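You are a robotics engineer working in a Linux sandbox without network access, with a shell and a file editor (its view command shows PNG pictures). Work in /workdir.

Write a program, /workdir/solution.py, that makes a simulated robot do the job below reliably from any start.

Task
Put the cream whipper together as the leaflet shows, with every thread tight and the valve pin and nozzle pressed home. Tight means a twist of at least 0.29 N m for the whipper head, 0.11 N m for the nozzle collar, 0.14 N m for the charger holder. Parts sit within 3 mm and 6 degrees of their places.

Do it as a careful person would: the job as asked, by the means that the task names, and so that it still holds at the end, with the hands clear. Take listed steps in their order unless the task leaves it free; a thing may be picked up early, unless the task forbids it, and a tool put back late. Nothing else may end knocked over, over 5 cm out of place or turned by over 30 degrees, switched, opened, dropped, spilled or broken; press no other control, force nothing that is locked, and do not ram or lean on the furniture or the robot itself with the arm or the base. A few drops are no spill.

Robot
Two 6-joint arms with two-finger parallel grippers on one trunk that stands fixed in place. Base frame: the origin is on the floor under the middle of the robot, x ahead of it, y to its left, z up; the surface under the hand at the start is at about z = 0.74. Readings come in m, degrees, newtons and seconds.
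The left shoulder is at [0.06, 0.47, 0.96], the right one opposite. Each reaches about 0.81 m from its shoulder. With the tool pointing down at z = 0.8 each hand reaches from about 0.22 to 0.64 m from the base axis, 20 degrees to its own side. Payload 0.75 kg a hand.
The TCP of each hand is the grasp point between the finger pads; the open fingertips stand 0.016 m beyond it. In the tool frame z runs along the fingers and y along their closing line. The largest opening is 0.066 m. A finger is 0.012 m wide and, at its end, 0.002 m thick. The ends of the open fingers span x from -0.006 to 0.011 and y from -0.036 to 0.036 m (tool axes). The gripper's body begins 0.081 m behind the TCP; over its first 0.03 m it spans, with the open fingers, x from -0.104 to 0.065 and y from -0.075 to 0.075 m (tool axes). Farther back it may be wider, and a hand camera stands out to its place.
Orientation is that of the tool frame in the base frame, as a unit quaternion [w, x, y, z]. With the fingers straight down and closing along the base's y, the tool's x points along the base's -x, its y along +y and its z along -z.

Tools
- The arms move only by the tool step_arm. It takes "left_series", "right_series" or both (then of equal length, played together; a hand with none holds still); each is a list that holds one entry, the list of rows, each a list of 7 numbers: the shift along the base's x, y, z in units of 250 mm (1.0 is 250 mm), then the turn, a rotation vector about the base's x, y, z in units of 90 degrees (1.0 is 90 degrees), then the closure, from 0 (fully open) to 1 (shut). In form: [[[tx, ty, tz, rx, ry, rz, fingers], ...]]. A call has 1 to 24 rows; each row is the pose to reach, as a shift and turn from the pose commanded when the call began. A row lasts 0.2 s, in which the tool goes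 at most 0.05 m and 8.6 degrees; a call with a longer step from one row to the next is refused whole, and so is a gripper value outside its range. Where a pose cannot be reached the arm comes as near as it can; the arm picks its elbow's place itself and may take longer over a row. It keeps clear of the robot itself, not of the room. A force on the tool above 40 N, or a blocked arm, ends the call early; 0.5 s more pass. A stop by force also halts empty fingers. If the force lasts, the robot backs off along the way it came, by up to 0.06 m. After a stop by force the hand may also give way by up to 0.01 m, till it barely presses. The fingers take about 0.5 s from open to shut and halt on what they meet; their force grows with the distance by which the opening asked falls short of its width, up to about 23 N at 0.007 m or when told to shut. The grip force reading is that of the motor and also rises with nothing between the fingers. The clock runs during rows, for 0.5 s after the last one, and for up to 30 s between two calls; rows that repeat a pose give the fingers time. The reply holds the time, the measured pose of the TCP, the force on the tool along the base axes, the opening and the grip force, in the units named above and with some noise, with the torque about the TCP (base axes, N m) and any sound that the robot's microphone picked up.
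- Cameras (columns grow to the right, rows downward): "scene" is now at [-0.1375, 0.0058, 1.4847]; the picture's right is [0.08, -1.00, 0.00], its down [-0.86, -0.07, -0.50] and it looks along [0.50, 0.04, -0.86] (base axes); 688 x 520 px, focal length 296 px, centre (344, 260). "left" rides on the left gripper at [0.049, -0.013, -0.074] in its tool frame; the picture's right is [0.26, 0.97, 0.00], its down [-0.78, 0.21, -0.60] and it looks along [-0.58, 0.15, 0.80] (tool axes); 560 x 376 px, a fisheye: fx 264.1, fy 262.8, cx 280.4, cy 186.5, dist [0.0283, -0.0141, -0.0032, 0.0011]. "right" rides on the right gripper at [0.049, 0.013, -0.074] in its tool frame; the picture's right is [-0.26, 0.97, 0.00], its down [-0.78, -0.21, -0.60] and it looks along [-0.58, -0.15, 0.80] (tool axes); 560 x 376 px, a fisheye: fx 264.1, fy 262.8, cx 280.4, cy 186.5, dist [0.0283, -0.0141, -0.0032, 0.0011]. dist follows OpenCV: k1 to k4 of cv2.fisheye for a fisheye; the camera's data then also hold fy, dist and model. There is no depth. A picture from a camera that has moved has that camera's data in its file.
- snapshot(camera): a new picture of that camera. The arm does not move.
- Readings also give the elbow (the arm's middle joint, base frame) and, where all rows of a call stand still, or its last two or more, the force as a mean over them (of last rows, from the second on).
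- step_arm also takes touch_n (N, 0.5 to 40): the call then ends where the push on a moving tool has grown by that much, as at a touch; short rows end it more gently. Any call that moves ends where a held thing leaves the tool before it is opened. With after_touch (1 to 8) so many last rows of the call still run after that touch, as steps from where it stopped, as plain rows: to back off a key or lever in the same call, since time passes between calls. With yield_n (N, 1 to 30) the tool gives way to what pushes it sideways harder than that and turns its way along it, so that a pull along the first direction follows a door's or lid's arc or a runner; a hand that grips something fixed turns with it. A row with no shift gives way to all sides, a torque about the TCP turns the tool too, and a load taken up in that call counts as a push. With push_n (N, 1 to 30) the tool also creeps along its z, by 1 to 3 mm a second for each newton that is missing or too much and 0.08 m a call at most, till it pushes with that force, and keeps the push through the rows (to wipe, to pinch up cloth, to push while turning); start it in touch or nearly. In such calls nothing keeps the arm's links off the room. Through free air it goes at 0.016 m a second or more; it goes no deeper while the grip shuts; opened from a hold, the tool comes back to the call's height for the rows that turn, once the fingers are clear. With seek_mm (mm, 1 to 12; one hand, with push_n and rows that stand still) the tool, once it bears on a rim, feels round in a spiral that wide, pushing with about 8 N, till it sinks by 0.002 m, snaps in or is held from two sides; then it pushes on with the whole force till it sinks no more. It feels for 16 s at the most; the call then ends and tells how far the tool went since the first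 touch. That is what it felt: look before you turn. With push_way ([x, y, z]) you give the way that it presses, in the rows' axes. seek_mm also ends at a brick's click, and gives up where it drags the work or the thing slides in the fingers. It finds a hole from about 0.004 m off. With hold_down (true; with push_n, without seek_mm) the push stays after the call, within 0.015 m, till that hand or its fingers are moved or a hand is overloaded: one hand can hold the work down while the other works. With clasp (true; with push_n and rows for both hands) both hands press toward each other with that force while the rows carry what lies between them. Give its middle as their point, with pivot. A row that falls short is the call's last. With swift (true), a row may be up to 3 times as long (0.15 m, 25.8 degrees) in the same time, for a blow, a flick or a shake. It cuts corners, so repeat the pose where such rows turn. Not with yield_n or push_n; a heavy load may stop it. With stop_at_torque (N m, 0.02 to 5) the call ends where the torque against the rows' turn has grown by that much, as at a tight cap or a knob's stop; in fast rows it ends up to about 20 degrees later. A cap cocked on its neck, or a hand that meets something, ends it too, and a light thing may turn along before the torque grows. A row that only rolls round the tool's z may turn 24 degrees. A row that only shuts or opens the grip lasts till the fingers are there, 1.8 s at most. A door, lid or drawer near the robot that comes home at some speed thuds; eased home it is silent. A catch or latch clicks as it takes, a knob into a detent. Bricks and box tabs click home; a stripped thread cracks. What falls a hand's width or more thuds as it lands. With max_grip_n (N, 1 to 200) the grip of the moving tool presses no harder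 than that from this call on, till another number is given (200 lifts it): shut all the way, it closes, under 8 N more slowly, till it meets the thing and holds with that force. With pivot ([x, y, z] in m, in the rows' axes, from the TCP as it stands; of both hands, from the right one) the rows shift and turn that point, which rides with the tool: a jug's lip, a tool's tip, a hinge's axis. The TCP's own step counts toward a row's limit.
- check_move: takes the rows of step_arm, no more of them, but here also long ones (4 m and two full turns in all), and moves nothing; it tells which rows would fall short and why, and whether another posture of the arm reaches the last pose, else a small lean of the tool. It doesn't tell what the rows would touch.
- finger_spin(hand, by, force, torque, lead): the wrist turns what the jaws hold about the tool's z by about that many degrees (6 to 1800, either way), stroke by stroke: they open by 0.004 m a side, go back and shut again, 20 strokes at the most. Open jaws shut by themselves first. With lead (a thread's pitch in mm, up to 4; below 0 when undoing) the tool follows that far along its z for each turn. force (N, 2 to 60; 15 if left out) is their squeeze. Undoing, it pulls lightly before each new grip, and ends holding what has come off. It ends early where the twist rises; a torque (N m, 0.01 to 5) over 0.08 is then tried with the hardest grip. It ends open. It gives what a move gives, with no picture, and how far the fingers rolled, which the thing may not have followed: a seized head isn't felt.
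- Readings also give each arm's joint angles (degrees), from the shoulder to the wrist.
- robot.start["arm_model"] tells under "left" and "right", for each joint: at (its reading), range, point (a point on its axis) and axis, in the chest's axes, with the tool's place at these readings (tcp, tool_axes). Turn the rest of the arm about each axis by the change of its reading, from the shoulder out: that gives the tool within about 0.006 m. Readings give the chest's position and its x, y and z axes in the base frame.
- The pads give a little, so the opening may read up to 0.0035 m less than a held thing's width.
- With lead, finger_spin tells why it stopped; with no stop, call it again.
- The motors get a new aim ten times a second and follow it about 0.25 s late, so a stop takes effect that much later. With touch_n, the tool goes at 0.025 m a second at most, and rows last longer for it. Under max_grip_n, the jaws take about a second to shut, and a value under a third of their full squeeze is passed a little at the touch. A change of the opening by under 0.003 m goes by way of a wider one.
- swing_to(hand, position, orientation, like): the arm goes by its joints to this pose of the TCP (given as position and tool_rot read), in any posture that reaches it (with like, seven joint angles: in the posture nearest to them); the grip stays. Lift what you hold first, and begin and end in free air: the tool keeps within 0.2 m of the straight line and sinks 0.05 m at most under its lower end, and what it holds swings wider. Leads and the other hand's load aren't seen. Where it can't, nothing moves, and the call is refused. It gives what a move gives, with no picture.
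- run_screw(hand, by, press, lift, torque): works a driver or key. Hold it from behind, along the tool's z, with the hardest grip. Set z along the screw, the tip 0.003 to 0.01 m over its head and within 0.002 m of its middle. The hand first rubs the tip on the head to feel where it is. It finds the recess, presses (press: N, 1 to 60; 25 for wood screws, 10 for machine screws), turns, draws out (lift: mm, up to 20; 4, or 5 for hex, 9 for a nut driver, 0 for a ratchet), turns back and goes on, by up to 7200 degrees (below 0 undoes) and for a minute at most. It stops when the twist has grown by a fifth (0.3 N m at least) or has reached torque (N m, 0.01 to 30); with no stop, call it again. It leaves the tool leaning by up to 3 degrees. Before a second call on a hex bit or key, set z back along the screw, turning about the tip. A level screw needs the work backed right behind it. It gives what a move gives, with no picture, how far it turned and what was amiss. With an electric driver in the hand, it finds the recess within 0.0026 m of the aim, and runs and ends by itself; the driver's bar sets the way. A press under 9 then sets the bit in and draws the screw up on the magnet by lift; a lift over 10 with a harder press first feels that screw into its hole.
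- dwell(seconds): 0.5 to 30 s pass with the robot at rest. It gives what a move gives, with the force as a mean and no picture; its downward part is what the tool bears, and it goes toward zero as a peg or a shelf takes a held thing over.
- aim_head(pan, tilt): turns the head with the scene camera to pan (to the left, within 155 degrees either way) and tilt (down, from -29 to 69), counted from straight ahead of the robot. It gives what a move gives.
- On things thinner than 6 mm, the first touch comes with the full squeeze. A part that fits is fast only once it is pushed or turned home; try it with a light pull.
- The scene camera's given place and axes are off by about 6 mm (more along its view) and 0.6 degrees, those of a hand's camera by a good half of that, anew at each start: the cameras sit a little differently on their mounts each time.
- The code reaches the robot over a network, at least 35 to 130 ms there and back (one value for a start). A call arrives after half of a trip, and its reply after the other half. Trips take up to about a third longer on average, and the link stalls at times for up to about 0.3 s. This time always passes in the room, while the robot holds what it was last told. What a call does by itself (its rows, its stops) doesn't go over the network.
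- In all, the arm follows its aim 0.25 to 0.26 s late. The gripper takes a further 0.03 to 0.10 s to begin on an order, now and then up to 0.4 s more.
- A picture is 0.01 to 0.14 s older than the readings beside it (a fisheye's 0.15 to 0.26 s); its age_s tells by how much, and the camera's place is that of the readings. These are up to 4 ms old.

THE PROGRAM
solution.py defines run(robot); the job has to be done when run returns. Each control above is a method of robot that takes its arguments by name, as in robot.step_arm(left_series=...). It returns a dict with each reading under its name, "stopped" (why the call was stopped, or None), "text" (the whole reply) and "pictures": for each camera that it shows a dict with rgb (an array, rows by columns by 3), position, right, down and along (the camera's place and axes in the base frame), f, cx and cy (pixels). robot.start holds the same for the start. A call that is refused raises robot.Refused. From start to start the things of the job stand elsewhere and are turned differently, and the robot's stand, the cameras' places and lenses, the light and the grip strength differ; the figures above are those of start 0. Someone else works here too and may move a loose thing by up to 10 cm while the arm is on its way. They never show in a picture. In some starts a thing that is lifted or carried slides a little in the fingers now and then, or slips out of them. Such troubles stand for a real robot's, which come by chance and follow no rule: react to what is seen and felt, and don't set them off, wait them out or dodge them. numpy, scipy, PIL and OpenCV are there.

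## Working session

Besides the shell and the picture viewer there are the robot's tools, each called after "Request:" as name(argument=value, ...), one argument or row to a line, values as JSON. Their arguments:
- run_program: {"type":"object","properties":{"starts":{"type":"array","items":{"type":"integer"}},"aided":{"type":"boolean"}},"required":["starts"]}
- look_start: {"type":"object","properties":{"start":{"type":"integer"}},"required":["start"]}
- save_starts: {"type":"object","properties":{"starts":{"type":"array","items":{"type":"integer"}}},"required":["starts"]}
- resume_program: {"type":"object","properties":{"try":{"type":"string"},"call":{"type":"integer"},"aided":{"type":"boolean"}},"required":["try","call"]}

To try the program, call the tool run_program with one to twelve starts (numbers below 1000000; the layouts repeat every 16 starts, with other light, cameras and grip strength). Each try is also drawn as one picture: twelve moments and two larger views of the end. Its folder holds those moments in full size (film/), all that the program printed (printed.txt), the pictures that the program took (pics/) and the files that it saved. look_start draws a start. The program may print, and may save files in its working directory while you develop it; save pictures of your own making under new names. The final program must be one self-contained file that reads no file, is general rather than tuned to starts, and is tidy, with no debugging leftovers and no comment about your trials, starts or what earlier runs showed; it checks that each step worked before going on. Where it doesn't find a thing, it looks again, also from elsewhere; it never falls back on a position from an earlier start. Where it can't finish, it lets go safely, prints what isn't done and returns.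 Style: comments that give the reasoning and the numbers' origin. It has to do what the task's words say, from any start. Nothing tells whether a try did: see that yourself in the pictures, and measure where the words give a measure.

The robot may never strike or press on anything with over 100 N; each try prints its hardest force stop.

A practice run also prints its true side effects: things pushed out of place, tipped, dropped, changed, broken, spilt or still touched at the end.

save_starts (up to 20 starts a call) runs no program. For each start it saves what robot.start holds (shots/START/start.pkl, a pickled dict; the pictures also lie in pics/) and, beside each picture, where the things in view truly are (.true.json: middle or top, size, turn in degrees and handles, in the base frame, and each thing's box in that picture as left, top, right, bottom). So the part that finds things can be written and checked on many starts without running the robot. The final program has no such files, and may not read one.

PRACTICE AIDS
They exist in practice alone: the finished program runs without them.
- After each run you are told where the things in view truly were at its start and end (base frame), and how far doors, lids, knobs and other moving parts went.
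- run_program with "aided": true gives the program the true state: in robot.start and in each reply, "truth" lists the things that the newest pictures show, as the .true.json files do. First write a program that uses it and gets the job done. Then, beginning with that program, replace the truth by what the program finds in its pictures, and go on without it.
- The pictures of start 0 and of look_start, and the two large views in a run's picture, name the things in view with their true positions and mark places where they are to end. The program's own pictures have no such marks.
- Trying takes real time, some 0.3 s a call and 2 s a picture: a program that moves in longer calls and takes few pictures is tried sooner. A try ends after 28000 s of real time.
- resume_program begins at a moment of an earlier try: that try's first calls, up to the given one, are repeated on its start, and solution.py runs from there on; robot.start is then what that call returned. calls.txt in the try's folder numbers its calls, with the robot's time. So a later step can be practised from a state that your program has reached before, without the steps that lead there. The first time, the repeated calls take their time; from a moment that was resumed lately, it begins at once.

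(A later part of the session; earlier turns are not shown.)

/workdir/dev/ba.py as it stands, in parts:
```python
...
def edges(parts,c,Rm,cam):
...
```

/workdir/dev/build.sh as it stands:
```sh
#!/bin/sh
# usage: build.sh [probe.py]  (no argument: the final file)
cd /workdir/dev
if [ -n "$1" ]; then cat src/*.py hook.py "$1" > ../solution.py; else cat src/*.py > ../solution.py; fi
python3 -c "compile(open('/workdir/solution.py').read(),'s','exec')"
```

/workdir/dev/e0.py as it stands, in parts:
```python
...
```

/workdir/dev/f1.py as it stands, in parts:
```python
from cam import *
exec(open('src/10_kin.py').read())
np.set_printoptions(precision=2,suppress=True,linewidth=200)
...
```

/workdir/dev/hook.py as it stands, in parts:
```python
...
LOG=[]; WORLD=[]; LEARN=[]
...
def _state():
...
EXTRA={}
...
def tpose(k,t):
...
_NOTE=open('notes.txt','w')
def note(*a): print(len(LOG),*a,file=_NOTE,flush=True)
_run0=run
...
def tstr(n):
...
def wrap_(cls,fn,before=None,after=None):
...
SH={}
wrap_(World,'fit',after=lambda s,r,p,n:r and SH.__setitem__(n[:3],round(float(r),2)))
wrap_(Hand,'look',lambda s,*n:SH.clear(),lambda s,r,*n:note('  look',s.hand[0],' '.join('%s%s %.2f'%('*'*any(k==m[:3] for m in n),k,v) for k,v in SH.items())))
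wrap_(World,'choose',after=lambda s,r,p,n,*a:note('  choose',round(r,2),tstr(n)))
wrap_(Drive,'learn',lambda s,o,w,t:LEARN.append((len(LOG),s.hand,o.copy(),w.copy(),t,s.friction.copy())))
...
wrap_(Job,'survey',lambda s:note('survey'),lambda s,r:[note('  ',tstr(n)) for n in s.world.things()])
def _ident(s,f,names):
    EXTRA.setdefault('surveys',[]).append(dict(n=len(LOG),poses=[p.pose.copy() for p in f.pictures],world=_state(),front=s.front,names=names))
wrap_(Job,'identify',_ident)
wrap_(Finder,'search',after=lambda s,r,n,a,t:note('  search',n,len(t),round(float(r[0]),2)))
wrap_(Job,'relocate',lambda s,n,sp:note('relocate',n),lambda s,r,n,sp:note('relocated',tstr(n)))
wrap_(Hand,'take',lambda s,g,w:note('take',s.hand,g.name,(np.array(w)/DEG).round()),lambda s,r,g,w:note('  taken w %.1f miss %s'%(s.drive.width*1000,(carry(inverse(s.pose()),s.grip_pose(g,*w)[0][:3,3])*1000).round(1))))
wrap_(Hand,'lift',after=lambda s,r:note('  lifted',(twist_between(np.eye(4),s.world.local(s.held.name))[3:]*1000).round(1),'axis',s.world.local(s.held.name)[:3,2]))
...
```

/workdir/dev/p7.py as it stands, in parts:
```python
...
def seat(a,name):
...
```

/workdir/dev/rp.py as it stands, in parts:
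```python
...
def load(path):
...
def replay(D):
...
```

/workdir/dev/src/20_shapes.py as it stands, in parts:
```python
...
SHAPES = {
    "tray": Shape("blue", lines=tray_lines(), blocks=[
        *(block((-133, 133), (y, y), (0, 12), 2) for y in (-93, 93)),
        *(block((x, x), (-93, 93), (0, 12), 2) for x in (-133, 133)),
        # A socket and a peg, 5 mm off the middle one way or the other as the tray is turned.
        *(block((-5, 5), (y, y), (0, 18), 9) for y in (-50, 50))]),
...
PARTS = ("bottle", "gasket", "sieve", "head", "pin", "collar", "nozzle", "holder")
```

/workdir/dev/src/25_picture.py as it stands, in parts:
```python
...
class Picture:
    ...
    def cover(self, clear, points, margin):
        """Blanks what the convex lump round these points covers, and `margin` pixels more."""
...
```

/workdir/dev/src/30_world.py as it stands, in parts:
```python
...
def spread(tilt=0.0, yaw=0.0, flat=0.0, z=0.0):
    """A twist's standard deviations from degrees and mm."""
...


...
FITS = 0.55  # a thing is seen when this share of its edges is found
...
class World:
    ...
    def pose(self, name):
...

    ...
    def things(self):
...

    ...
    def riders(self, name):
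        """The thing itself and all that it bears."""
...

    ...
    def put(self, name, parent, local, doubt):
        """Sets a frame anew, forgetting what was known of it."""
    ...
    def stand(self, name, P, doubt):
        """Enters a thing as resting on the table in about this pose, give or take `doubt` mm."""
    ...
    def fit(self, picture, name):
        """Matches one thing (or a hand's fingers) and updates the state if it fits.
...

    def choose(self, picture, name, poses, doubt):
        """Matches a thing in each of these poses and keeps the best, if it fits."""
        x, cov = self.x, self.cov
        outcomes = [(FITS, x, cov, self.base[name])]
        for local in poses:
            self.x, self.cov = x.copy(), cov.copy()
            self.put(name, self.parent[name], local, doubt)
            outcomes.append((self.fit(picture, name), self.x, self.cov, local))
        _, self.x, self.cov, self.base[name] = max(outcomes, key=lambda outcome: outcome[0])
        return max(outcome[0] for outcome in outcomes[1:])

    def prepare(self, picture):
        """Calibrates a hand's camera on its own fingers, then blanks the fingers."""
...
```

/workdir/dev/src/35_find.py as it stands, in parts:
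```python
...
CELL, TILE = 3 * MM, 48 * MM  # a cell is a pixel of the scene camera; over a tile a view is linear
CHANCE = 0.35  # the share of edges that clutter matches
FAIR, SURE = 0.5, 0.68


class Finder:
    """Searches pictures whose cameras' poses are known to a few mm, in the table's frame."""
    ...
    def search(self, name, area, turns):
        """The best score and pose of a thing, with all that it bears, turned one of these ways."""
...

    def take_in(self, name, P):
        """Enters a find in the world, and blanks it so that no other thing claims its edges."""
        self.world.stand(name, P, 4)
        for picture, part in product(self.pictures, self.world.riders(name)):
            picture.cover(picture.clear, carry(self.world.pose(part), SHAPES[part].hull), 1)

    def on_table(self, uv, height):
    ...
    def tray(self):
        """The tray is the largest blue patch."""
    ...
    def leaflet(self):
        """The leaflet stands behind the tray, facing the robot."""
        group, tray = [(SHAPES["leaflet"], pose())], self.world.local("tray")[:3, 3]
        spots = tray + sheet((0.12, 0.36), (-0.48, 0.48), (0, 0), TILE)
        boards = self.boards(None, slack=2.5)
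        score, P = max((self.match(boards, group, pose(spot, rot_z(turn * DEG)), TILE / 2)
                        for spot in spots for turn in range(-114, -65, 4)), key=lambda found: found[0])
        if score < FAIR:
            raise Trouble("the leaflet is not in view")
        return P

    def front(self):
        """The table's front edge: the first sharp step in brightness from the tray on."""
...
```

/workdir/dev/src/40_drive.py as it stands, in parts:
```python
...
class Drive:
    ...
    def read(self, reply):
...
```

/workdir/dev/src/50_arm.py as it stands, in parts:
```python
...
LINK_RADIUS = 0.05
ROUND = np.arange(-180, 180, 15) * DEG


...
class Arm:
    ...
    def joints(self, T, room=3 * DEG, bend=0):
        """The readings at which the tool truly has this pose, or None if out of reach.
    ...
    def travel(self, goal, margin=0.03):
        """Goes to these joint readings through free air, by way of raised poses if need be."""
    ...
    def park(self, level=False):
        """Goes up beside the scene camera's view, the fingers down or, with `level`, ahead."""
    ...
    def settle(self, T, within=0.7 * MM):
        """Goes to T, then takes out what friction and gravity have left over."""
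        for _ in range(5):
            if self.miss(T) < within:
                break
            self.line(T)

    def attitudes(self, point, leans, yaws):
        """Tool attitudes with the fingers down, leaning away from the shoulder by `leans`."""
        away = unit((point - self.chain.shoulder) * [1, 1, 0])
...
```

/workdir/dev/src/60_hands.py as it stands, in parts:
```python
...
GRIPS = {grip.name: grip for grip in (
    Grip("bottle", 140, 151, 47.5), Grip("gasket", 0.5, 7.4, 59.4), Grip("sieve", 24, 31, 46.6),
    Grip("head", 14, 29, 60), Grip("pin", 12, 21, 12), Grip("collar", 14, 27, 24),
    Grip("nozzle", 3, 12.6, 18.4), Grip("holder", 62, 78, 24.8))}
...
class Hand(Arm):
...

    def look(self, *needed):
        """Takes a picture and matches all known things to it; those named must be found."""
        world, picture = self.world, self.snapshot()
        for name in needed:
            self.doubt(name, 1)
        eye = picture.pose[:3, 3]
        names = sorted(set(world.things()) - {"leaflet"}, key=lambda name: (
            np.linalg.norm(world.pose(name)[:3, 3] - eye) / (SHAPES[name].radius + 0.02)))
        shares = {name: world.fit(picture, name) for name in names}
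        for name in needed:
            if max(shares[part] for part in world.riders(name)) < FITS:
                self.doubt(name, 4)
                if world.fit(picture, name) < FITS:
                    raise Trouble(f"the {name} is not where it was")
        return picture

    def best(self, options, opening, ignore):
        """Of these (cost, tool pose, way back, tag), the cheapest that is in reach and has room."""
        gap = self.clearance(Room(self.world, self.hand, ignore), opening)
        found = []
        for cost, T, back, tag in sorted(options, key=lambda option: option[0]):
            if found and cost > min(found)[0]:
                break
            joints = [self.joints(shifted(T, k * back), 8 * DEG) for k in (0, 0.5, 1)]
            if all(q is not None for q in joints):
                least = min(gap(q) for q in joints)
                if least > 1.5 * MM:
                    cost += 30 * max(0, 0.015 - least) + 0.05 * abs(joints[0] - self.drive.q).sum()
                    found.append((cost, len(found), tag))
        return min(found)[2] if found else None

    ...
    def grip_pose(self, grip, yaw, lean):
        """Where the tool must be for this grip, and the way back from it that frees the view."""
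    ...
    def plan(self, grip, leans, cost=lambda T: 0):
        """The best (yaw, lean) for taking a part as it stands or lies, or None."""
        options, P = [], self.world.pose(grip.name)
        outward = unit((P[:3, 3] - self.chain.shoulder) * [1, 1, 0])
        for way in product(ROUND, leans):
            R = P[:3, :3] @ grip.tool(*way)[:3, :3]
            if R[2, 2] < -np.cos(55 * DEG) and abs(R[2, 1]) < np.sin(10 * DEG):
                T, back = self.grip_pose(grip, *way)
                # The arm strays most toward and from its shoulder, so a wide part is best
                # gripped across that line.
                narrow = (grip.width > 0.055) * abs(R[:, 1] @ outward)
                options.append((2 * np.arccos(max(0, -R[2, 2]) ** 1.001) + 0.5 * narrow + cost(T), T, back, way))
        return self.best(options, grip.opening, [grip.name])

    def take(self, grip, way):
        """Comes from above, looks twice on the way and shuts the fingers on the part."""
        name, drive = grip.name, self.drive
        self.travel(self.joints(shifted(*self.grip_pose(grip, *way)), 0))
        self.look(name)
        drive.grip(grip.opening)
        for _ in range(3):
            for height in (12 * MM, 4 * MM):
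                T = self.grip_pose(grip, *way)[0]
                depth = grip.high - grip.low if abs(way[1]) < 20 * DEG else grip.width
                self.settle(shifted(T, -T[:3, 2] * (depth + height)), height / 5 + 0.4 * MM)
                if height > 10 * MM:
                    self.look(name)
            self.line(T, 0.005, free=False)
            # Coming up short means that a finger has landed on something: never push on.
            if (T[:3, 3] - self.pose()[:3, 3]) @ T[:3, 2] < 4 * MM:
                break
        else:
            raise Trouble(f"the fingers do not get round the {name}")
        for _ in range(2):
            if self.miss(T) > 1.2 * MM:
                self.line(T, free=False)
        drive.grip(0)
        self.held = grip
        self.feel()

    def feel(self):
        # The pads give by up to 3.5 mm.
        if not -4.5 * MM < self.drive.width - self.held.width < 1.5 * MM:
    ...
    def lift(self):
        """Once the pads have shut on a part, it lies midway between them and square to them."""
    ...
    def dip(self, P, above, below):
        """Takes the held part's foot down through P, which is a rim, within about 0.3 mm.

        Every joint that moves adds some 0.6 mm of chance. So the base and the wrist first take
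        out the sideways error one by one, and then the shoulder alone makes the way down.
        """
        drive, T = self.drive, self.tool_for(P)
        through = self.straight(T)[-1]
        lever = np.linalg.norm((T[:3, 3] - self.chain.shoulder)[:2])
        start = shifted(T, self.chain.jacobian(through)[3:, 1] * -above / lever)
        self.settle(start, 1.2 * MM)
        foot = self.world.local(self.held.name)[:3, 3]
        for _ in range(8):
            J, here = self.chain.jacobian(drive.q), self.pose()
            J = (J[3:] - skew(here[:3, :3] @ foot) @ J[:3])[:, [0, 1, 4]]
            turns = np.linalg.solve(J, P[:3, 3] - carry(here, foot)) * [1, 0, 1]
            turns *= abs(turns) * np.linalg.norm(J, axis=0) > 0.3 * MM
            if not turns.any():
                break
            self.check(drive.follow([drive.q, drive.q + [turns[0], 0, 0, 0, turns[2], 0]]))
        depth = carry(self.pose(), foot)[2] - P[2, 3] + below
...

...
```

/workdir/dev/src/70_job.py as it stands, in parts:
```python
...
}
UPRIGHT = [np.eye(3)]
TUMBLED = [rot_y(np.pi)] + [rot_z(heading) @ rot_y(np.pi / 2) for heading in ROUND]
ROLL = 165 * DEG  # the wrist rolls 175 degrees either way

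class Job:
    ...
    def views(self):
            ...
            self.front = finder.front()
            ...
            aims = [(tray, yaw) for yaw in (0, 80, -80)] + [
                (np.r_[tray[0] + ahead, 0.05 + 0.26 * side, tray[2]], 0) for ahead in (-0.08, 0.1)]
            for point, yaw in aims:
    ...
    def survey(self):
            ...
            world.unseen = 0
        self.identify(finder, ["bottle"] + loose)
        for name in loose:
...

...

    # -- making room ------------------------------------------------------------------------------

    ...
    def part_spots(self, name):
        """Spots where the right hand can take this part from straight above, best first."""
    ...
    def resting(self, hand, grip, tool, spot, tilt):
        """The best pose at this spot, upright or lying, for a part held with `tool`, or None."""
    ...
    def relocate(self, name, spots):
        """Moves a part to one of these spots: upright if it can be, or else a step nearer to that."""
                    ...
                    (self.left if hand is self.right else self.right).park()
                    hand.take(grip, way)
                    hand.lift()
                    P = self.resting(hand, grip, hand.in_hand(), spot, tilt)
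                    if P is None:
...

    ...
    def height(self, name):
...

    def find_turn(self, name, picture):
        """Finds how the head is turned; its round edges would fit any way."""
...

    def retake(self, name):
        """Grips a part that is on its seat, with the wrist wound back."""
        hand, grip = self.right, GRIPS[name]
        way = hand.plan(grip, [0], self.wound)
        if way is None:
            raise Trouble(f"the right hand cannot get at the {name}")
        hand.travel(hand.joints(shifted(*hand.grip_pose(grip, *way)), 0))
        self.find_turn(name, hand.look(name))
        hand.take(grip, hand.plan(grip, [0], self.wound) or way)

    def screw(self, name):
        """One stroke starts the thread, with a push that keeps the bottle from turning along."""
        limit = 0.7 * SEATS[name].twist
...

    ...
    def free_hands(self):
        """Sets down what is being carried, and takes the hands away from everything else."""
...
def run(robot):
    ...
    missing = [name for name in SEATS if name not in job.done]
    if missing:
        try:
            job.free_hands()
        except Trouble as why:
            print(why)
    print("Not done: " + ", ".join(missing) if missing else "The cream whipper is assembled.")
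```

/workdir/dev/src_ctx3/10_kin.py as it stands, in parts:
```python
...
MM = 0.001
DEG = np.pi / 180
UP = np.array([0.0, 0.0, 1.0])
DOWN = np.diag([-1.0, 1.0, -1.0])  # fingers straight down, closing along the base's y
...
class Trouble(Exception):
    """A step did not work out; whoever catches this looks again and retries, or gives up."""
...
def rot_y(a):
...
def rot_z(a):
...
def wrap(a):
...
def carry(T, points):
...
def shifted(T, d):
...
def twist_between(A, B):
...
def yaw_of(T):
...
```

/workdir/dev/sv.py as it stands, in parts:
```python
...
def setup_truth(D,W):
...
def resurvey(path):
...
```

```bash
cd /workdir/dev; export OMP_NUM_THREADS=1 OPENBLAS_NUM_THREADS=1; python3 - <<'E'
p='src/35_find.py'; s=open(p).read()
s=s.replace('''CHANCE = 0.35  # the share of edges that clutter matches
FAIR, SURE = 0.5, 0.68
''','''CHANCE = 0.2  # the score of a shape laid over clutter; where it belongs it scores 0.35 to 0.75
FAIR, SURE = 0.3, 0.38
UPRIGHT = [np.eye(3)]
TUMBLED = [rot_y(np.pi)] + [rot_z(heading) @ rot_y(np.pi / 2) for heading in ROUND]
''')
s=s.replace('''    def take_in(self, name, P):
        """Enters a find in the world, and blanks it so that no other thing claims its edges."""
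        self.world.stand(name, P, 4)
        for picture, part in product(self.pictures, self.world.riders(name)):
            picture.cover(picture.clear, carry(self.world.pose(part), SHAPES[part].hull), 1)
''','''    def blank(self, name):
        """Blanks a known thing in all pictures, so that no other one claims its edges."""
        shape, corners = SHAPES[name], np.array(list(product((-1, 1), repeat=3)))
        lumps = [shape.hull] if name in PARTS else [
            carry(T, corners * (half + [rounding, rounding, 0])) for T, half, rounding in shape.blocks]
        for picture, lump in product(self.pictures, lumps):
            picture.cover(picture.clear, carry(self.world.pose(name), lump), 1)

    def identify(self, names, area):
        """Enters these things in the world. Plain cases go first, as they may hide the others."""
        self.blank("tray")
        self.blank("leaflet")
        names = sorted(names, key=lambda name: (name != "bottle", SHAPES[name].colour is None,
                                                -SHAPES[name].radius))
        for least, turns in ((SURE, UPRIGHT), (FAIR, UPRIGHT + TUMBLED)):
            for name in list(names):
                score, P = self.search(name, area, turns)
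                if score > least:
                    names.remove(name)
                    self.world.stand(name, P, 4)
                    for part in self.world.riders(name):
                        self.blank(part)
        if names:
            raise Trouble("not found: " + ", ".join(names))
''')
s=s.replace('''        if score < FAIR:
            raise Trouble("the leaflet''','''        if score < SURE:
            raise Trouble("the leaflet''')
open(p,'w').write(s)
p='src/50_arm.py'; s=open(p).read()
s=s.replace("ROUND = np.arange(-180, 180, 15) * DEG\n","")
open(p,'w').write(s)
p='src/10_kin.py'; s=open(p).read()
s=s.replace('''UP = np.array''','''ROUND = np.arange(-180, 180, 15) * DEG
UP = np.array''')
open(p,'w').write(s)
p='src/30_world.py'; s=open(p).read()
s=s.replace('''    def choose(self, picture, name, poses, doubt):
        """Matches a thing in each of these poses and keeps the best, if it fits."""
        x, cov = self.x, self.cov
        outcomes = [(FITS, x, cov, self.base[name])]
        for local in poses:
            self.x, self.cov = x.copy(), cov.copy()
            self.put(name, self.parent[name], local, doubt)
            outcomes.append((self.fit(picture, name), self.x, self.cov, local))
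        _, self.x, self.cov, self.base[name] = max(outcomes, key=lambda outcome: outcome[0])
        return max(outcome[0] for outcome in outcomes[1:])
''','''    def choose(self, picture, name, poses, least=FITS):
        """Matches a thing in each of these poses. Keeps the best if it fits, and tells whether."""
        x, cov = self.x, self.cov
        outcomes = [(least, x, cov, self.base[name])]
        for local in poses:
            self.x, self.cov = x.copy(), cov.copy()
            if self.parent[name] == "table":
                self.stand(name, local, 6)
            else:
                self.put(name, self.parent[name], local, spread(0.3, 8, 0.3, 2))
            outcomes.append((self.fit(picture, name), self.x, self.cov, self.base[name]))
        share, self.x, self.cov, self.base[name] = max(outcomes, key=lambda outcome: outcome[0])
        return share > least
''')
open(p,'w').write(s)

p='src/60_hands.py'; s=open(p).read()
s=s.replace('''    def look(self, *needed):
        """Takes a picture and matches all known things to it; those named must be found."""''','''    def look(self, *needed, skip=None):
        """Takes a picture and matches all known things to it; those named must be found."""''')
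s=s.replace('''names = sorted(set(world.things()) - {"leaflet"}, key''','''names = sorted(set(world.things()) - {"leaflet", skip}, key''')
s=s.replace('''    def best(self, options''','''    def examine(self, name):
        """Finds from close by how a part stands and is turned. True if it is as was thought.

        From afar a small part looks much the same end for end, and the head's round edges fit
        whichever way its lever points.
        """
        world, shape = self.world, SHAPES[name]
        before, local = world.pose(name), world.local(name)
        poses = [local @ pose(R=rot_z(yaw)) for yaw in (ROUND if shape.bulges else [0])]
        if world.parent[name] == "table":
            picture = self.look(skip=name)
            if name not in ("gasket", "bottle"):
                poses.append(local @ pose(2 * shape.middle, rot_y(np.pi)))
            others = [shape.resting(carry(local, shape.middle), R) for R in UPRIGHT + TUMBLED]
            if not (world.choose(picture, name, poses, 0.75) or world.choose(picture, name, poses + others)):
                raise Trouble(f"the {name} is not where it was")
        else:
            picture = self.look(name)
            if shape.bulges:
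                world.choose(picture, name, poses)
        return np.linalg.norm(twist_between(before, world.pose(name))[:3]) < 12 * DEG

    def best(self, options''')
s=s.replace("2 * np.arccos(max(0, -R[2, 2]) ** 1.001) + 0.5 * narrow + cost(T), T, back, way))","2 * np.arccos(min(1, -R[2, 2])) + 0.5 * narrow + cost(T), T, back, way))")
s=s.replace('''        """Comes from above, looks twice on the way and shuts the fingers on the part."""
        name, drive = grip.name, self.drive
        self.travel(self.joints(shifted(*self.grip_pose(grip, *way)), 0))
        self.look(name)
''','''        """Comes from above, looks twice on the way and shuts the fingers on the part.

        Returns False instead if the part turns out to lie so that this grip does not suit it.
        """
        name, drive = grip.name, self.drive
        self.travel(self.joints(shifted(*self.grip_pose(grip, *way)), 0))
        if not self.examine(name):
            return False
''')
s=s.replace('''        self.held = grip
        self.feel()

    def feel''','''        self.held = grip
        self.feel()
        return True

    def feel''')
open(p,'w').write(s)

p='src/70_job.py'; s=open(p).read()
s=s.replace('''UPRIGHT = [np.eye(3)]
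TUMBLED = [rot_y(np.pi)] + [rot_z(heading) @ rot_y(np.pi / 2) for heading in ROUND]
''','')
s=s.replace('''(np.r_[tray[0] + ahead, 0.05 + 0.26 * side, tray[2]], 0) for ahead in (-0.08, 0.1)]''','''(np.r_[self.front + ahead, 0.05 + 0.2 * side, tray[2]], 0) for ahead in (0.08, 0.27)]''')
a=s.index('        self.identify(finder, ["bottle"] + loose)'); b=s.index('    # -- making room')
s=s[:a]+'''        finder.identify(["bottle"] + loose, ((self.front + 0.01, self.front + 0.48), (-0.62, 0.52)))

'''+s[b:]
s=s.replace('''                    hand.take(grip, way)
                    hand.lift()
''','''                    if not hand.take(grip, way):
                        return hand.park()
                    hand.lift()
''')
s=s.replace('''        for _ in range(5):
            way = self.world.pose(name)[2, 2] > 0.9 and self.right.plan(GRIPS[name], leans)
            if way:
                self.right.take(GRIPS[name], way)
                return self.right.lift()
            self.relocate(name, self.part_spots(name))
''','''        for _ in range(8):
            way = self.world.pose(name)[2, 2] > 0.9 and self.right.plan(GRIPS[name], leans)
            if not way:
                self.relocate(name, self.part_spots(name))
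            elif self.right.take(GRIPS[name], way):
                return self.right.lift()
''')
a=s.index('    def find_turn('); b=s.index('    def screw(')
s=s[:a]+'''    def retake(self, name):
        """Grips a part that is on its seat, with the wrist wound back."""
        hand, grip = self.right, GRIPS[name]
        for _ in range(3):
            way = hand.plan(grip, [0], self.wound)
            if way and hand.take(grip, way):
                return
        raise Trouble(f"the right hand cannot get at the {name}")

'''+s[b:]
s=s.replace('''        self.find_turn(name, hand.look(name))
        if abs(self.height(name) - seat.home) > 2.5 * MM:
            raise Trouble(f"the {name} is not home")
        hand.park()
''','''        hand.examine(name)
        if abs(self.height(name) - seat.home) > 2.5 * MM:
            raise Trouble(f"the {name} is not home")
''')
s=s.replace('''    if missing:
        try:
            job.free_hands()
        except Trouble as why:
            print(why)
''','''    try:
        job.free_hands()
    except Trouble as why:
        print(why)
''')
open(p,'w').write(s)

p='hook.py'; s=open(p).read()
s=s.replace("def note(*a): print(len(LOG),*a","def note(*a): print(len(LOG),'%ds'%_time.process_time(),*a")
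s=s.replace("wrap_(Hand,'look',lambda s,*n:SH.clear(),lambda s,r,*n:note(","wrap_(Hand,'look',lambda s,*n,**k:SH.clear(),lambda s,r,*n,**k:note(")
s=s.replace("wrap_(World,'choose',after=lambda s,r,p,n,*a:note('  choose',round(r,2),tstr(n)))","""FS=[]
wrap_(World,'fit',after=lambda s,r,p,n:FS.append(r))
wrap_(World,'choose',lambda s,*a:FS.clear(),lambda s,r,p,n,*a:note('  choose',r,np.sort(FS)[::-1][:3],tstr(n)))""")
s=s.replace("""def _ident(s,f,names):
    EXTRA.setdefault('surveys',[]).append(dict(n=len(LOG),poses=[p.pose.copy() for p in f.pictures],world=_state(),front=s.front,names=names))
wrap_(Job,'identify',_ident)""","""def _ident(f,names,area):
    EXTRA.setdefault('surveys',[]).append(dict(n=len(LOG),poses=[p.pose.copy() for p in f.pictures],world=_state(),front=area[0][0]-.01,names=names))
wrap_(Finder,'identify',_ident)""")
s=s.replace("lambda s,r,g,w:note('  taken w","lambda s,r,g,w:r and note('  taken w")
open(p,'w').write(s)
E
cat > s7.py <<'E'
exec(open('sv.py').read())
for s in sys.argv[1:]:
    D,S,W,pics,shs=resurvey('../runs/023_start%s'%s); TP=setup_truth(D,W); F=Finder(W,pics); t0=time.time()
    F0=Finder(W,pics[:1]); L=F0.leaflet(); t1=time.time()
    try: F.identify(PARTS,((S['front']+.01,S['front']+.48),(-.62,.52)))
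    except Trouble as e: print(e)
    o=[]
    for n in PARTS:
        if n in W.parent:
            P=W.local(n); m=SHAPES[n].middle
            o.append('%s %d%s'%(n[:3],np.linalg.norm(carry(P,m)-carry(TP[n],m))*1000,' a%d'%(np.arccos(np.clip(P[:3,2]@TP[n][:3,2],-1,1))/DEG) if P[2,2]<.9 or TP[n][2,2]<.9 else ' y%d'%(wrap(yaw_of(P)-yaw_of(TP[n]))/DEG) if n=='head' else ''))
    print(s,' | '.join(o),'leaf',((L-W.local('leaflet'))[:2,3]*1000).round(),'%.1f %.1fs'%(t1-t0,time.time()-t1),flush=True)
E
(python3 s7.py 16 17 18 19 20 22 > /tmp/a.txt & python3 s7.py 24 25 27 28 30 31 > /tmp/b.txt; wait); cat /tmp/a.txt /tmp/b.txt
```

```text
16 bot 2 | gas 1 | sie 1 | hea 1 y1 | pin 1 a4 | col 1 | noz 2 | hol 1 leaf [ 4. -2.] 4.3 22.8s
17 bot 2 | gas 0 | sie 1 | hea 1 y5 | pin 1 | col 1 | noz 0 | hol 1 leaf [-1.  2.] 3.4 16.4s
18 bot 2 | gas 0 | sie 0 | hea 1 y-2 | pin 2 | col 1 | noz 2 | hol 1 leaf [-42.  19.] 3.4 20.1s
19 bot 2 | gas 1 | sie 0 | hea 1 y-2 | pin 3 | col 0 | noz 2 | hol 2 leaf [1. 1.] 3.5 18.4s
20 bot 2 | gas 0 | sie 3 | hea 1 y-4 | pin 3 | col 1 | noz 2 | hol 1 leaf [ 7. -0.] 3.4 16.6s
22 bot 4 | gas 0 | sie 1 | hea 0 y-3 | pin 0 | col 1 | noz 1 | hol 1 leaf [ 5. -4.] 5.0 24.1s
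24 bot 2 | gas 0 | sie 1 | hea 0 y-2 | pin 1 | col 3 | noz 2 | hol 2 leaf [  5. -19.] 3.8 22.0s
25 bot 0 | gas 0 | sie 1 | hea 1 y0 | pin 0 | col 3 | noz 3 | hol 0 leaf [-5. -8.] 4.3 18.9s
27 bot 1 | gas 1 | sie 0 | hea 1 y-4 | pin 1 a0 | col 1 | noz 1 | hol 0 leaf [-9.  8.] 3.6 21.7s
28 bot 0 | gas 2 | sie 1 | hea 1 y0 | pin 3 | col 0 | noz 2 | hol 1 leaf [-8.  5.] 3.6 36.8s
30 bot 1 | gas 1 | sie 1 | hea 1 y-2 | pin 1 | col 0 | noz 1 | hol 0 leaf [-4.  6.] 5.2 35.4s
31 bot 1 | gas 1 | sie 1 | hea 1 y1 | pin 0 | col 2 | noz 2 | hol 1 leaf [6. 0.] 14.3 37.6s
```

```bash
cd /workdir/dev; export OMP_NUM_THREADS=1 OPENBLAS_NUM_THREADS=1
cat > t.py <<'E'
exec(open('sv.py').read())
ims=[]
for s in sys.argv[1:]:
    D=load('../runs/023_start%s'%s); W,G=replay(D); p=next(G); W.prepare(p)
    F=Finder(W,[p]); W.put('tray','table',F.tray(),spread(0,2,5,0)); W.fit(p,'tray'); L=F.leaflet(); W.stand('leaflet',L,8)
    C=W.local('tray')[:3,3]-tpose('tray',D['truth']['tray'])[:3,3]; T=tpose('leaflet',D['truth']['leaflet'])
    a=((L[:3,3]-C-T[:3,3])[:2]*1000).round(),round((yaw_of(L)-yaw_of(T))/DEG,1); sh=W.fit(p,'leaflet'); L=W.local('leaflet');C=W.local('tray')[:3,3]-tpose('tray',D['truth']['tray'])[:3,3]
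    print(s,a,round(sh,2),((L[:3,3]-C-T[:3,3])[:2]*1000).round(),round((yaw_of(L)-yaw_of(T))/DEG,1),round(F.front()-D['truth']['tray']['centre'][0],3),round(F.front(),3))
E
(python3 t.py 16 17 18 19 20 22 > /tmp/a.txt & python3 t.py 24 25 27 28 30 31 > /tmp/b.txt; wait); cat /tmp/a.txt /tmp/b.txt; echo > e0.py; ./build.sh e0.py
```

```text
16 (array([5., 2.]), np.float64(0.0)) 0.98 [2. 1.] -0.8 -0.211 0.249
17 (array([ 8., -4.]), np.float64(-1.0)) 0.7 [ 8. -5.] -0.2 -0.183 0.227
18 (array([13., -9.]), np.float64(2.0)) 0.92 [ 20. -10.] 0.1 -0.189 0.271
19 (array([2., 0.]), np.float64(-1.0)) 0.76 [14. -9.] 1.7 -0.193 0.217
20 (array([1., 3.]), np.float64(-1.0)) 0.81 [-4.  2.] -0.3 -0.196 0.221
22 (array([1., 6.]), np.float64(1.0)) 0.76 [-1.  5.] 0.6 -0.201 0.259
24 (array([3., 2.]), np.float64(1.0)) 1.0 [ 3. -1.] -0.4 -0.2 0.26
25 (array([6., 4.]), np.float64(0.0)) 0.99 [4. 1.] -0.4 -0.174 0.236
27 (array([7., 3.]), np.float64(-2.0)) 0.97 [3. 0.] -1.4 -0.193 0.267
28 (array([ 2., -5.]), np.float64(-2.0)) 0.84 [ 2. -4.] -1.4 -0.104 0.243
30 (array([ 5., -1.]), np.float64(-2.0)) 0.82 [4. 0.] -0.7 -0.166 0.226
31 (array([5., 0.]), np.float64(1.0)) 0.79 [14.  6.] 1.4 -0.187 0.223
```

Request:
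run_program(
  starts=[19,20],
  aided=true,
)

```text
start 19: the program ran to its end; ended at 150 s after 76 calls; force stops 0; side effects: whipper gasket is still touched; picture: runs/024_start19/film.png
truly, at the start (base frame, m): whipper bottle middle [0.311, -0.193, 0.816], turned 60.0 degrees; neck gasket middle [0.43, -0.039, 0.748], turned 94.0 degrees; neck sieve middle [0.36, 0.099, 0.76], turned -112.0 degrees; whipper head middle [0.434, -0.238, 0.762], turned -94.0 degrees; valve pin middle [0.587, 0.055, 0.751], turned -45.0 degrees; nozzle collar middle [0.52, 0.21, 0.76], turned -7.0 degrees; piping nozzle middle [0.436, 0.091, 0.759], turned 125.0 degrees; charger holder middle [0.308, 0.177, 0.783], turned 145.0 degrees; cream whipper parts tray middle [0.41, 0.03, 0.749], turned -90.0 degrees; cream whipper leaflet middle [0.666, -0.228, 0.873], turned -89.0 degrees
truly, at the end (base frame, m): whipper bottle middle [0.307, -0.198, 0.816], turned 60.0 degrees; neck gasket middle [0.467, -0.34, 0.769], turned 71.0 degrees; neck sieve middle [0.36, 0.099, 0.76], turned -112.0 degrees; whipper head middle [0.434, -0.238, 0.762], turned -94.0 degrees; valve pin middle [0.587, 0.055, 0.751], turned -45.0 degrees; nozzle collar middle [0.52, 0.21, 0.76], turned -7.0 degrees; piping nozzle middle [0.436, 0.091, 0.759], turned 125.0 degrees; charger holder middle [0.308, 0.177, 0.783], turned 145.0 degrees; cream whipper leaflet middle [0.666, -0.228, 0.873], turned -89.0 degrees; cream whipper parts tray middle [0.41, 0.03, 0.749], turned -90.0 degrees
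gasket: the gasket is not where it was
gasket: the gasket is not where it was
gasket: the gasket is not where it was
gasket: the gasket is not where it was
gasket: the gasket is not where it was
gasket: the gasket is not where it was
the gasket is not where it was
Not done: gasket, sieve, head, pin, collar, nozzle, holder

start 20: the program ran to its end; ended at 1096 s after 594 calls; force stops 0; side effects: none; picture: runs/024_start20/film.png
truly, at the start (base frame, m): whipper bottle middle [0.467, -0.193, 0.816], turned 86.0 degrees; neck gasket middle [0.356, 0.181, 0.748], turned 170.0 degrees; neck sieve middle [0.499, -0.057, 0.756], turned 41.0 degrees; whipper head middle [0.339, -0.043, 0.762], turned 108.0 degrees; valve pin middle [0.309, 0.018, 0.751], turned -54.0 degrees; nozzle collar middle [0.432, 0.319, 0.76], turned 149.0 degrees; piping nozzle middle [0.428, 0.197, 0.759], turned 180.0 degrees; charger holder middle [0.459, -0.126, 0.783], turned 147.0 degrees; cream whipper parts tray middle [0.417, 0.134, 0.749], turned -91.0 degrees
truly, at the end (base frame, m): whipper bottle middle [0.28, -0.154, 0.816], turned 113.0 degrees; neck gasket middle [0.28, -0.153, 0.874], turned -83.0 degrees; neck sieve middle [0.279, -0.153, 0.884], turned 53.0 degrees; whipper head middle [0.339, -0.043, 0.762], turned 108.0 degrees; valve pin middle [0.309, 0.018, 0.751], turned -54.0 degrees; nozzle collar middle [0.432, 0.319, 0.76], turned 149.0 degrees; piping nozzle middle [0.428, 0.197, 0.759], turned 180.0 degrees; charger holder middle [0.435, -0.36, 0.783], turned 122.0 degrees
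head: there is no room to work in
head: there is no room to work in
head: there is no room to work in
head: the right arm was stopped: out of reach
head: no free way for the right arm
head: no free way for the right arm
Not done: head, pin, collar, nozzle, holder
```

```bash
cd /workdir; grep -v search runs/024_start19/notes.txt | cut -c1-170 | head -50; echo; grep -v search runs/024_start20/notes.txt | cut -c1-170 | head -150
```

```text
0 1s survey
26 30s    tray est[411  31 747] t0 true[410  30 749] t0 y-90
26 30s    leaflet est[ 666 -229  868] t0 true[ 666 -228  873] t0 y-89
26 30s    bottle est[ 314 -192  816] t0 true[ 311 -193  816] t0 y60
26 30s    gasket est[431 -38 748] t0 true[430 -39 748] t0 y94
26 30s    sieve est[361  99 760] t0 true[360  99 760] t0 y-112
26 30s    head est[ 434 -237  763] t0 y-95 true[ 434 -238  762] t0 y-94
26 30s    pin est[587  57 752] t0 true[587  55 751] t0 y-45
26 30s    collar est[519 211 760] t0 true[520 210 760] t0 y-7
26 30s    nozzle est[437  93 760] t0 true[436  91 759] t0 y125
26 30s    holder est[308 179 784] t0 true[308 177 783] t0 y145
26 30s ===== gasket
26 30s take right gasket [45.  0.]
28 31s   look r rig 1.00 tra 1.00 pin 0.93 col 0.91
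28 31s   choose True [0.81] gasket est[430 -38 749] t0 true[430 -39 748] t0 y94
31 31s   look r rig 1.00 *gas 0.81 tra 0.96 pin 1.00 col 0.88
36 31s   taken w 58.6 miss [-0.2  0.1 -1.1]
38 32s   look r *gas 0.81 tra 1.00 pin 0.93
38 32s   lifted [-0.4  0.1 15.3] axis [-0.01  0.   -1.  ]
40 33s   look r *gas 0.81 *bot 0.96 hea 0.77 noz 0.86 col 0.86 pin 0.93 tra 0.85
42 34s   look r *gas 0.82 *bot 0.94 hea 0.72 noz 0.86 col 0.80 pin 0.86 tra 0.90
57 34s   lowered left 15.1 F [ 1.3  1.  12.2]
58 35s TROUBLE the gasket is not where it was @ mount insert look
61 36s TROUBLE the gasket is not where it was @ free_hands put_down look
64 37s TROUBLE the gasket is not where it was @ free_hands put_down look
67 38s TROUBLE the gasket is not where it was @ free_hands put_down look
70 39s TROUBLE the gasket is not where it was @ free_hands put_down look
73 40s TROUBLE the gasket is not where it was @ free_hands put_down look
76 41s TROUBLE the gasket is not where it was @ free_hands put_down look

0 1s survey
26 31s    tray est[425 134 744] t0 true[417 134 749] t0 y-91
26 31s    leaflet est[663 -57 865] t0 true[665 -61 873] t0 y-93
26 31s    bottle est[ 477 -192  814] t0 true[ 467 -193  816] t0 y86
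26 31s    gasket est[362 182 746] t0 true[356 181 748] t0 y170
26 31s    sieve est[506 -56 754] t0 true[499 -57 756] t0 y41
26 31s    head est[350 -41 760] t0 y111 true[339 -43 762] t0 y108
26 31s    pin est[318  19 749] t0 true[309  18 751] t0 y-54
26 31s    collar est[439 318 757] t0 true[432 319 760] t0 y149
26 31s    nozzle est[436 197 757] t0 true[428 197 759] t0 y180
26 31s    holder est[ 465 -124  781] t0 true[ 459 -126  783] t0 y147
26 31s ===== gasket
26 31s relocate bottle
26 32s take right bottle [30.  0.]
28 33s   look r rig 0.98 hea 0.75 hol 0.88 gas 0.64 pin 0.70
28 33s   choose True [0.87] bottle est[ 475 -191  812] t0 true[ 467 -193  816] t0 y86
31 34s   look r *bot 0.86 hea 0.72 hol 1.00
36 34s   taken w 46.7 miss [ 1.1 -1.5  0.4]
38 35s   look r *bot 0.89 hea 0.71 hol 0.95 gas 0.64
38 35s   lifted [  1.5  -0.9 156.3] axis [-0.    0.01 -1.  ]
40 36s   look r *bot 0.87 sie 0.91 hol 0.93
44 36s   lowered left -1.6 F [0.7 0.3 1.1]
49 36s   look r rig 1.00 *bot 0.91 sie 0.91 hol 0.92 tra 1.00
50 37s relocated bottle est[ 364 -201  812] t0 true[ 358 -202  816] t0 y101
50 37s relocate gasket
50 38s take left gasket [-30.  15.]
52 39s   look l lef 1.00 noz 0.98 col 0.90 tra 1.00
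52 39s   choose True [0.82] gasket est[361 183 743] t0 true[356 181 748] t0 y170
55 40s   look l lef 1.00 *gas 0.83 noz 0.97 col 0.92 tra 1.00
60 40s   taken w 58.8 miss [ 0.6  0.6 -0.4]
62 40s   look l *gas 0.77 noz 0.98 col 0.90 tra 1.00
62 40s   lifted [-0.7  0.3 17.2] axis [ 0.28  0.01 -0.96]
64 42s   look l *gas 0.64 hea 0.76 pin 0.86
67 42s   lowered left -0.8 F [-1.2  0.5  1.6]
72 42s   look l lef 0.99 *gas 0.75 hea 0.75 pin 0.81
73 43s relocated gasket est[ 286 -102  740] t0 true[ 278 -104  744] t0 y-85
73 43s take right gasket [-60.   0.]
75 44s   look r rig 1.00 hea 0.78 sie 0.97 pin 0.83 noz 0.41 tra 0.95
75 44s   choose True [0.81] gasket est[ 285 -102  742] t0 true[ 278 -104  744] t0 y-85
78 45s   look r rig 1.00 *gas 0.80 hea 0.82 sie 0.93 pin 0.82 noz 0.28 tra 0.92
85 45s   taken w 58.7 miss [ 0.4  1.5 -0.4]
87 46s   look r *gas 0.77 hea 0.78 sie 0.93 noz 0.31 tra 0.94
87 46s   lifted [-0.4  0.3 16.1] axis [ 0.01  0.01 -1.  ]
89 47s   look r *gas 0.70 *bot 0.93 hea 0.68 sie 0.88 hol 0.92 pin 0.85
91 48s   look r *gas 0.76 *bot 0.95 hea 0.70 sie 0.93 hol 0.83 pin 0.83
98 48s   lowered left -0.2 F [ 0.1  0.1 11.2]
99 48s   look r *gas 0.92 bot 0.91 hea 0.69 sie 0.96 hol 0.75 pin 0.92
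99 48s   attach gasket [ -0.8   0.2 130.8] gasket est[ 365 -201  873] t0 true[ 358 -202  874] t0 y-96
104 49s   look r rig 1.00 *gas 0.87 bot 0.90 hea 0.67 sie 0.93 hol 0.91 pin 0.96
104 49s DONE gasket h 130.4 gasket est[ 365 -200  872] t0 true[ 358 -202  874] t0 y-96 | bottle est[ 366 -201  814] t0 true[ 358 -202  816] t0 y101
104 49s ===== sieve
104 49s take right sieve [-120.   15.]
107 50s   look r rig 1.00 hol 0.93 tra 1.00
107 50s   choose True [0.97 0.49] sieve est[507 -56 754] t0 true[499 -57 756] t0 y41
110 51s   look r *sie 0.96 hol 0.93 tra 1.00
114 51s   taken w 45.7 miss [-1.2 -1.   0.1]
116 51s   look r *sie 0.98 hol 0.89 tra 1.00
116 51s   lifted [-8.2 -0.1 39.5] axis [ 0.27  0.   -0.96]
118 52s   look r *sie 1.00 gas 0.82 *bot 0.87 hea 0.73 pin 0.58
120 53s   look r *sie 0.95 gas 0.83 *bot 0.96 hea 0.78 pin 0.62
134 53s   lowered left 0.2 F [ 0.7 -0.1  2. ]
135 53s   look r gas 0.70 *sie 0.97 bot 0.94 hea 0.72 pin 0.71
135 53s   attach sieve [  0.2   0.6 128.1] sieve est[ 365 -200  883] t0 true[ 358 -201  884] t0 y41
140 54s   look r rig 1.00 gas 0.66 *sie 0.99 bot 0.85 hea 0.73 pin 0.62
140 54s DONE sieve h 127.6 sieve est[ 365 -200  883] t0 true[ 358 -201  884] t0 y41 | bottle est[ 365 -201  815] t0 true[ 358 -202  816] t0 y101
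140 54s ===== head
140 54s relocate holder
140 54s take right holder [-75.   0.]
142 55s   look r rig 1.00 hea 0.79
142 55s   choose True [0.93 0.85] holder est[ 466 -125  783] t0 true[ 459 -126  783] t0 y147
145 55s   look r hea 0.73 *hol 0.93
148 56s   taken w 23.7 miss [ 0.7 -0.   0.4]
150 56s   look r hea 0.71 *hol 0.88
150 56s   lifted [ 0.5 -0.3 78.4] axis [-0.  0. -1.]
152 57s   look r gas 0.79 bot 0.95 *hol 0.91
158 57s   lowered left 1.0 F [-2.  -1.4  9.9]
163 57s   look r rig 1.00 gas 0.82 bot 0.98 *hol 0.96
164 57s relocated holder est[ 491 -210  783] t0 true[ 485 -211  783] t0 y133
164 57s relocate holder
164 58s take right holder [45.  0.]
166 59s   look r rig 1.00
166 59s   choose True [0.94 0.79] holder est[ 492 -209  783] t0 true[ 485 -211  783] t0 y133
169 59s   look r *hol 0.84
177 59s   taken w 23.3 miss [ 1.  -0.  -0.2]
179 59s   look r *hol 0.95
179 59s   lifted [ 0.3 -0.2 77.9] axis [ 0.01  0.   -1.  ]
181 60s   look r *hol 0.94
188 60s   lowered left 1.4 F [-4.6 -2.3  4.9]
193 61s   look r rig 1.00 *hol 0.94
194 61s relocated holder est[ 490 -240  783] t0 true[ 483 -241  783] t0 y121
194 61s relocate holder
194 62s take right holder [45.  0.]
196 62s   look r rig 1.00
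196 62s   choose True [0.96 0.82] holder est[ 490 -240  783] t0 true[ 483 -241  783] t0 y121
199 63s   look r *hol 0.92
204 63s   taken w 23.3 miss [ 0.  -0.7  1.5]
206 63s   look r *hol 0.95
206 63s   lifted [ 0.1 -1.  78.2] axis [-0.01  0.01 -1.  ]
208 63s   look r *hol 0.83
212 63s   lowered left 2.3 F [ 0.9 -0.1 14. ]
217 64s   look r rig 1.00 *hol 0.96
218 64s relocated holder est[ 482 -269  783] t0 true[ 474 -270  783] t0 y107
218 64s relocate holder
218 65s take right holder [75.  0.]
220 65s   look r rig 0.99
220 66s   choose True [0.9  0.83] holder est[ 482 -269  783] t0 true[ 474 -270  783] t0 y107
223 66s   look r *hol 0.86
229 66s   taken w 23.0 miss [0.3 0.5 0.9]
231 67s   look r *hol 0.85
231 67s   lifted [-0.3  0.2 78.9] axis [ 0. -0. -1.]
233 67s   look r *hol 0.94 hea 0.72
237 67s   lowered left 0.7 F [0.7 0.6 8.1]
242 68s   look r rig 1.00 *hol 0.90
243 68s relocated holder est[ 491 -239  783] t0 true[ 484 -241  783] t0 y119
243 68s TROUBLE there is no room to work in @ mount arrange
247 68s survey
271 137s    tray est[425 135 745] t0 true[417 134 749] t0 y-91
271 137s    leaflet est[663 -57 867] t0 true[665 -61 873] t0 y-93
271 137s    bottle est[ 365 -202  815] t0 true[ 358 -202  816] t0 y101
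271 137s    gasket est[ 365 -201  873] t0 true[ 358 -202  874] t0 y-96
271 137s    sieve est[ 365 -200  882] t0 true[ 358 -201  884] t0 y41
271 137s    head est[350 -41 761] t0 y104 true[339 -43 762] t0 y108
271 137s    pin est[318  21 750] t0 true[309  18 751] t0 y-54
271 137s    collar est[439 318 758] t0 true[432 319 760] t0 y149
271 137s    nozzle est[436 196 758] t0 true[428 197 759] t0 y180
271 137s    holder est[ 491 -240  782] t0 true[ 484 -241  783] t0 y119
271 137s ===== head
271 137s relocate holder
271 138s take right holder [15.  0.]
273 139s   look r rig 0.99
273 139s   choose True [0.92 0.78] holder est[ 492 -240  782] t0 true[ 484 -241  783] t0 y119
276 139s   look r *hol 0.89
281 139s   taken w 23.1 miss [-0.3 -1.4 -0.2]
283 140s   look r *hol 0.92
283 140s   lifted [-1.9 -1.4 76.3] axis [-0.    0.02 -1.  ]
285 140s   look r *hol 0.92
291 140s   lowered left 2.2 F [-1.8 -0.3 10.2]
296 141s   look r rig 0.98 *hol 0.93
297 141s relocated holder est[ 490 -269  782] t0 true[ 483 -270  783] t0 y120
297 141s relocate holder
297 142s take right holder [15.  0.]
299 142s   look r rig 1.00
299 143s   choose True [0.93 0.82] holder est[ 491 -269  782] t0 true[ 483 -270  783] t0 y120
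302 143s   look r *hol 0.85
308 143s   taken w 23.1 miss [ 2.1 -0.7  0.9]
310 143s   look r *hol 0.96
310 143s   lifted [ 2.3 -0.6 78.1] axis [-0.01  0.01 -1.  ]
312 144s   look r *hol 0.90
317 144s   lowered left 1.4 F [ 2.4  1.5 10.3]
322 144s   look r rig 1.00 *hol 0.87
```

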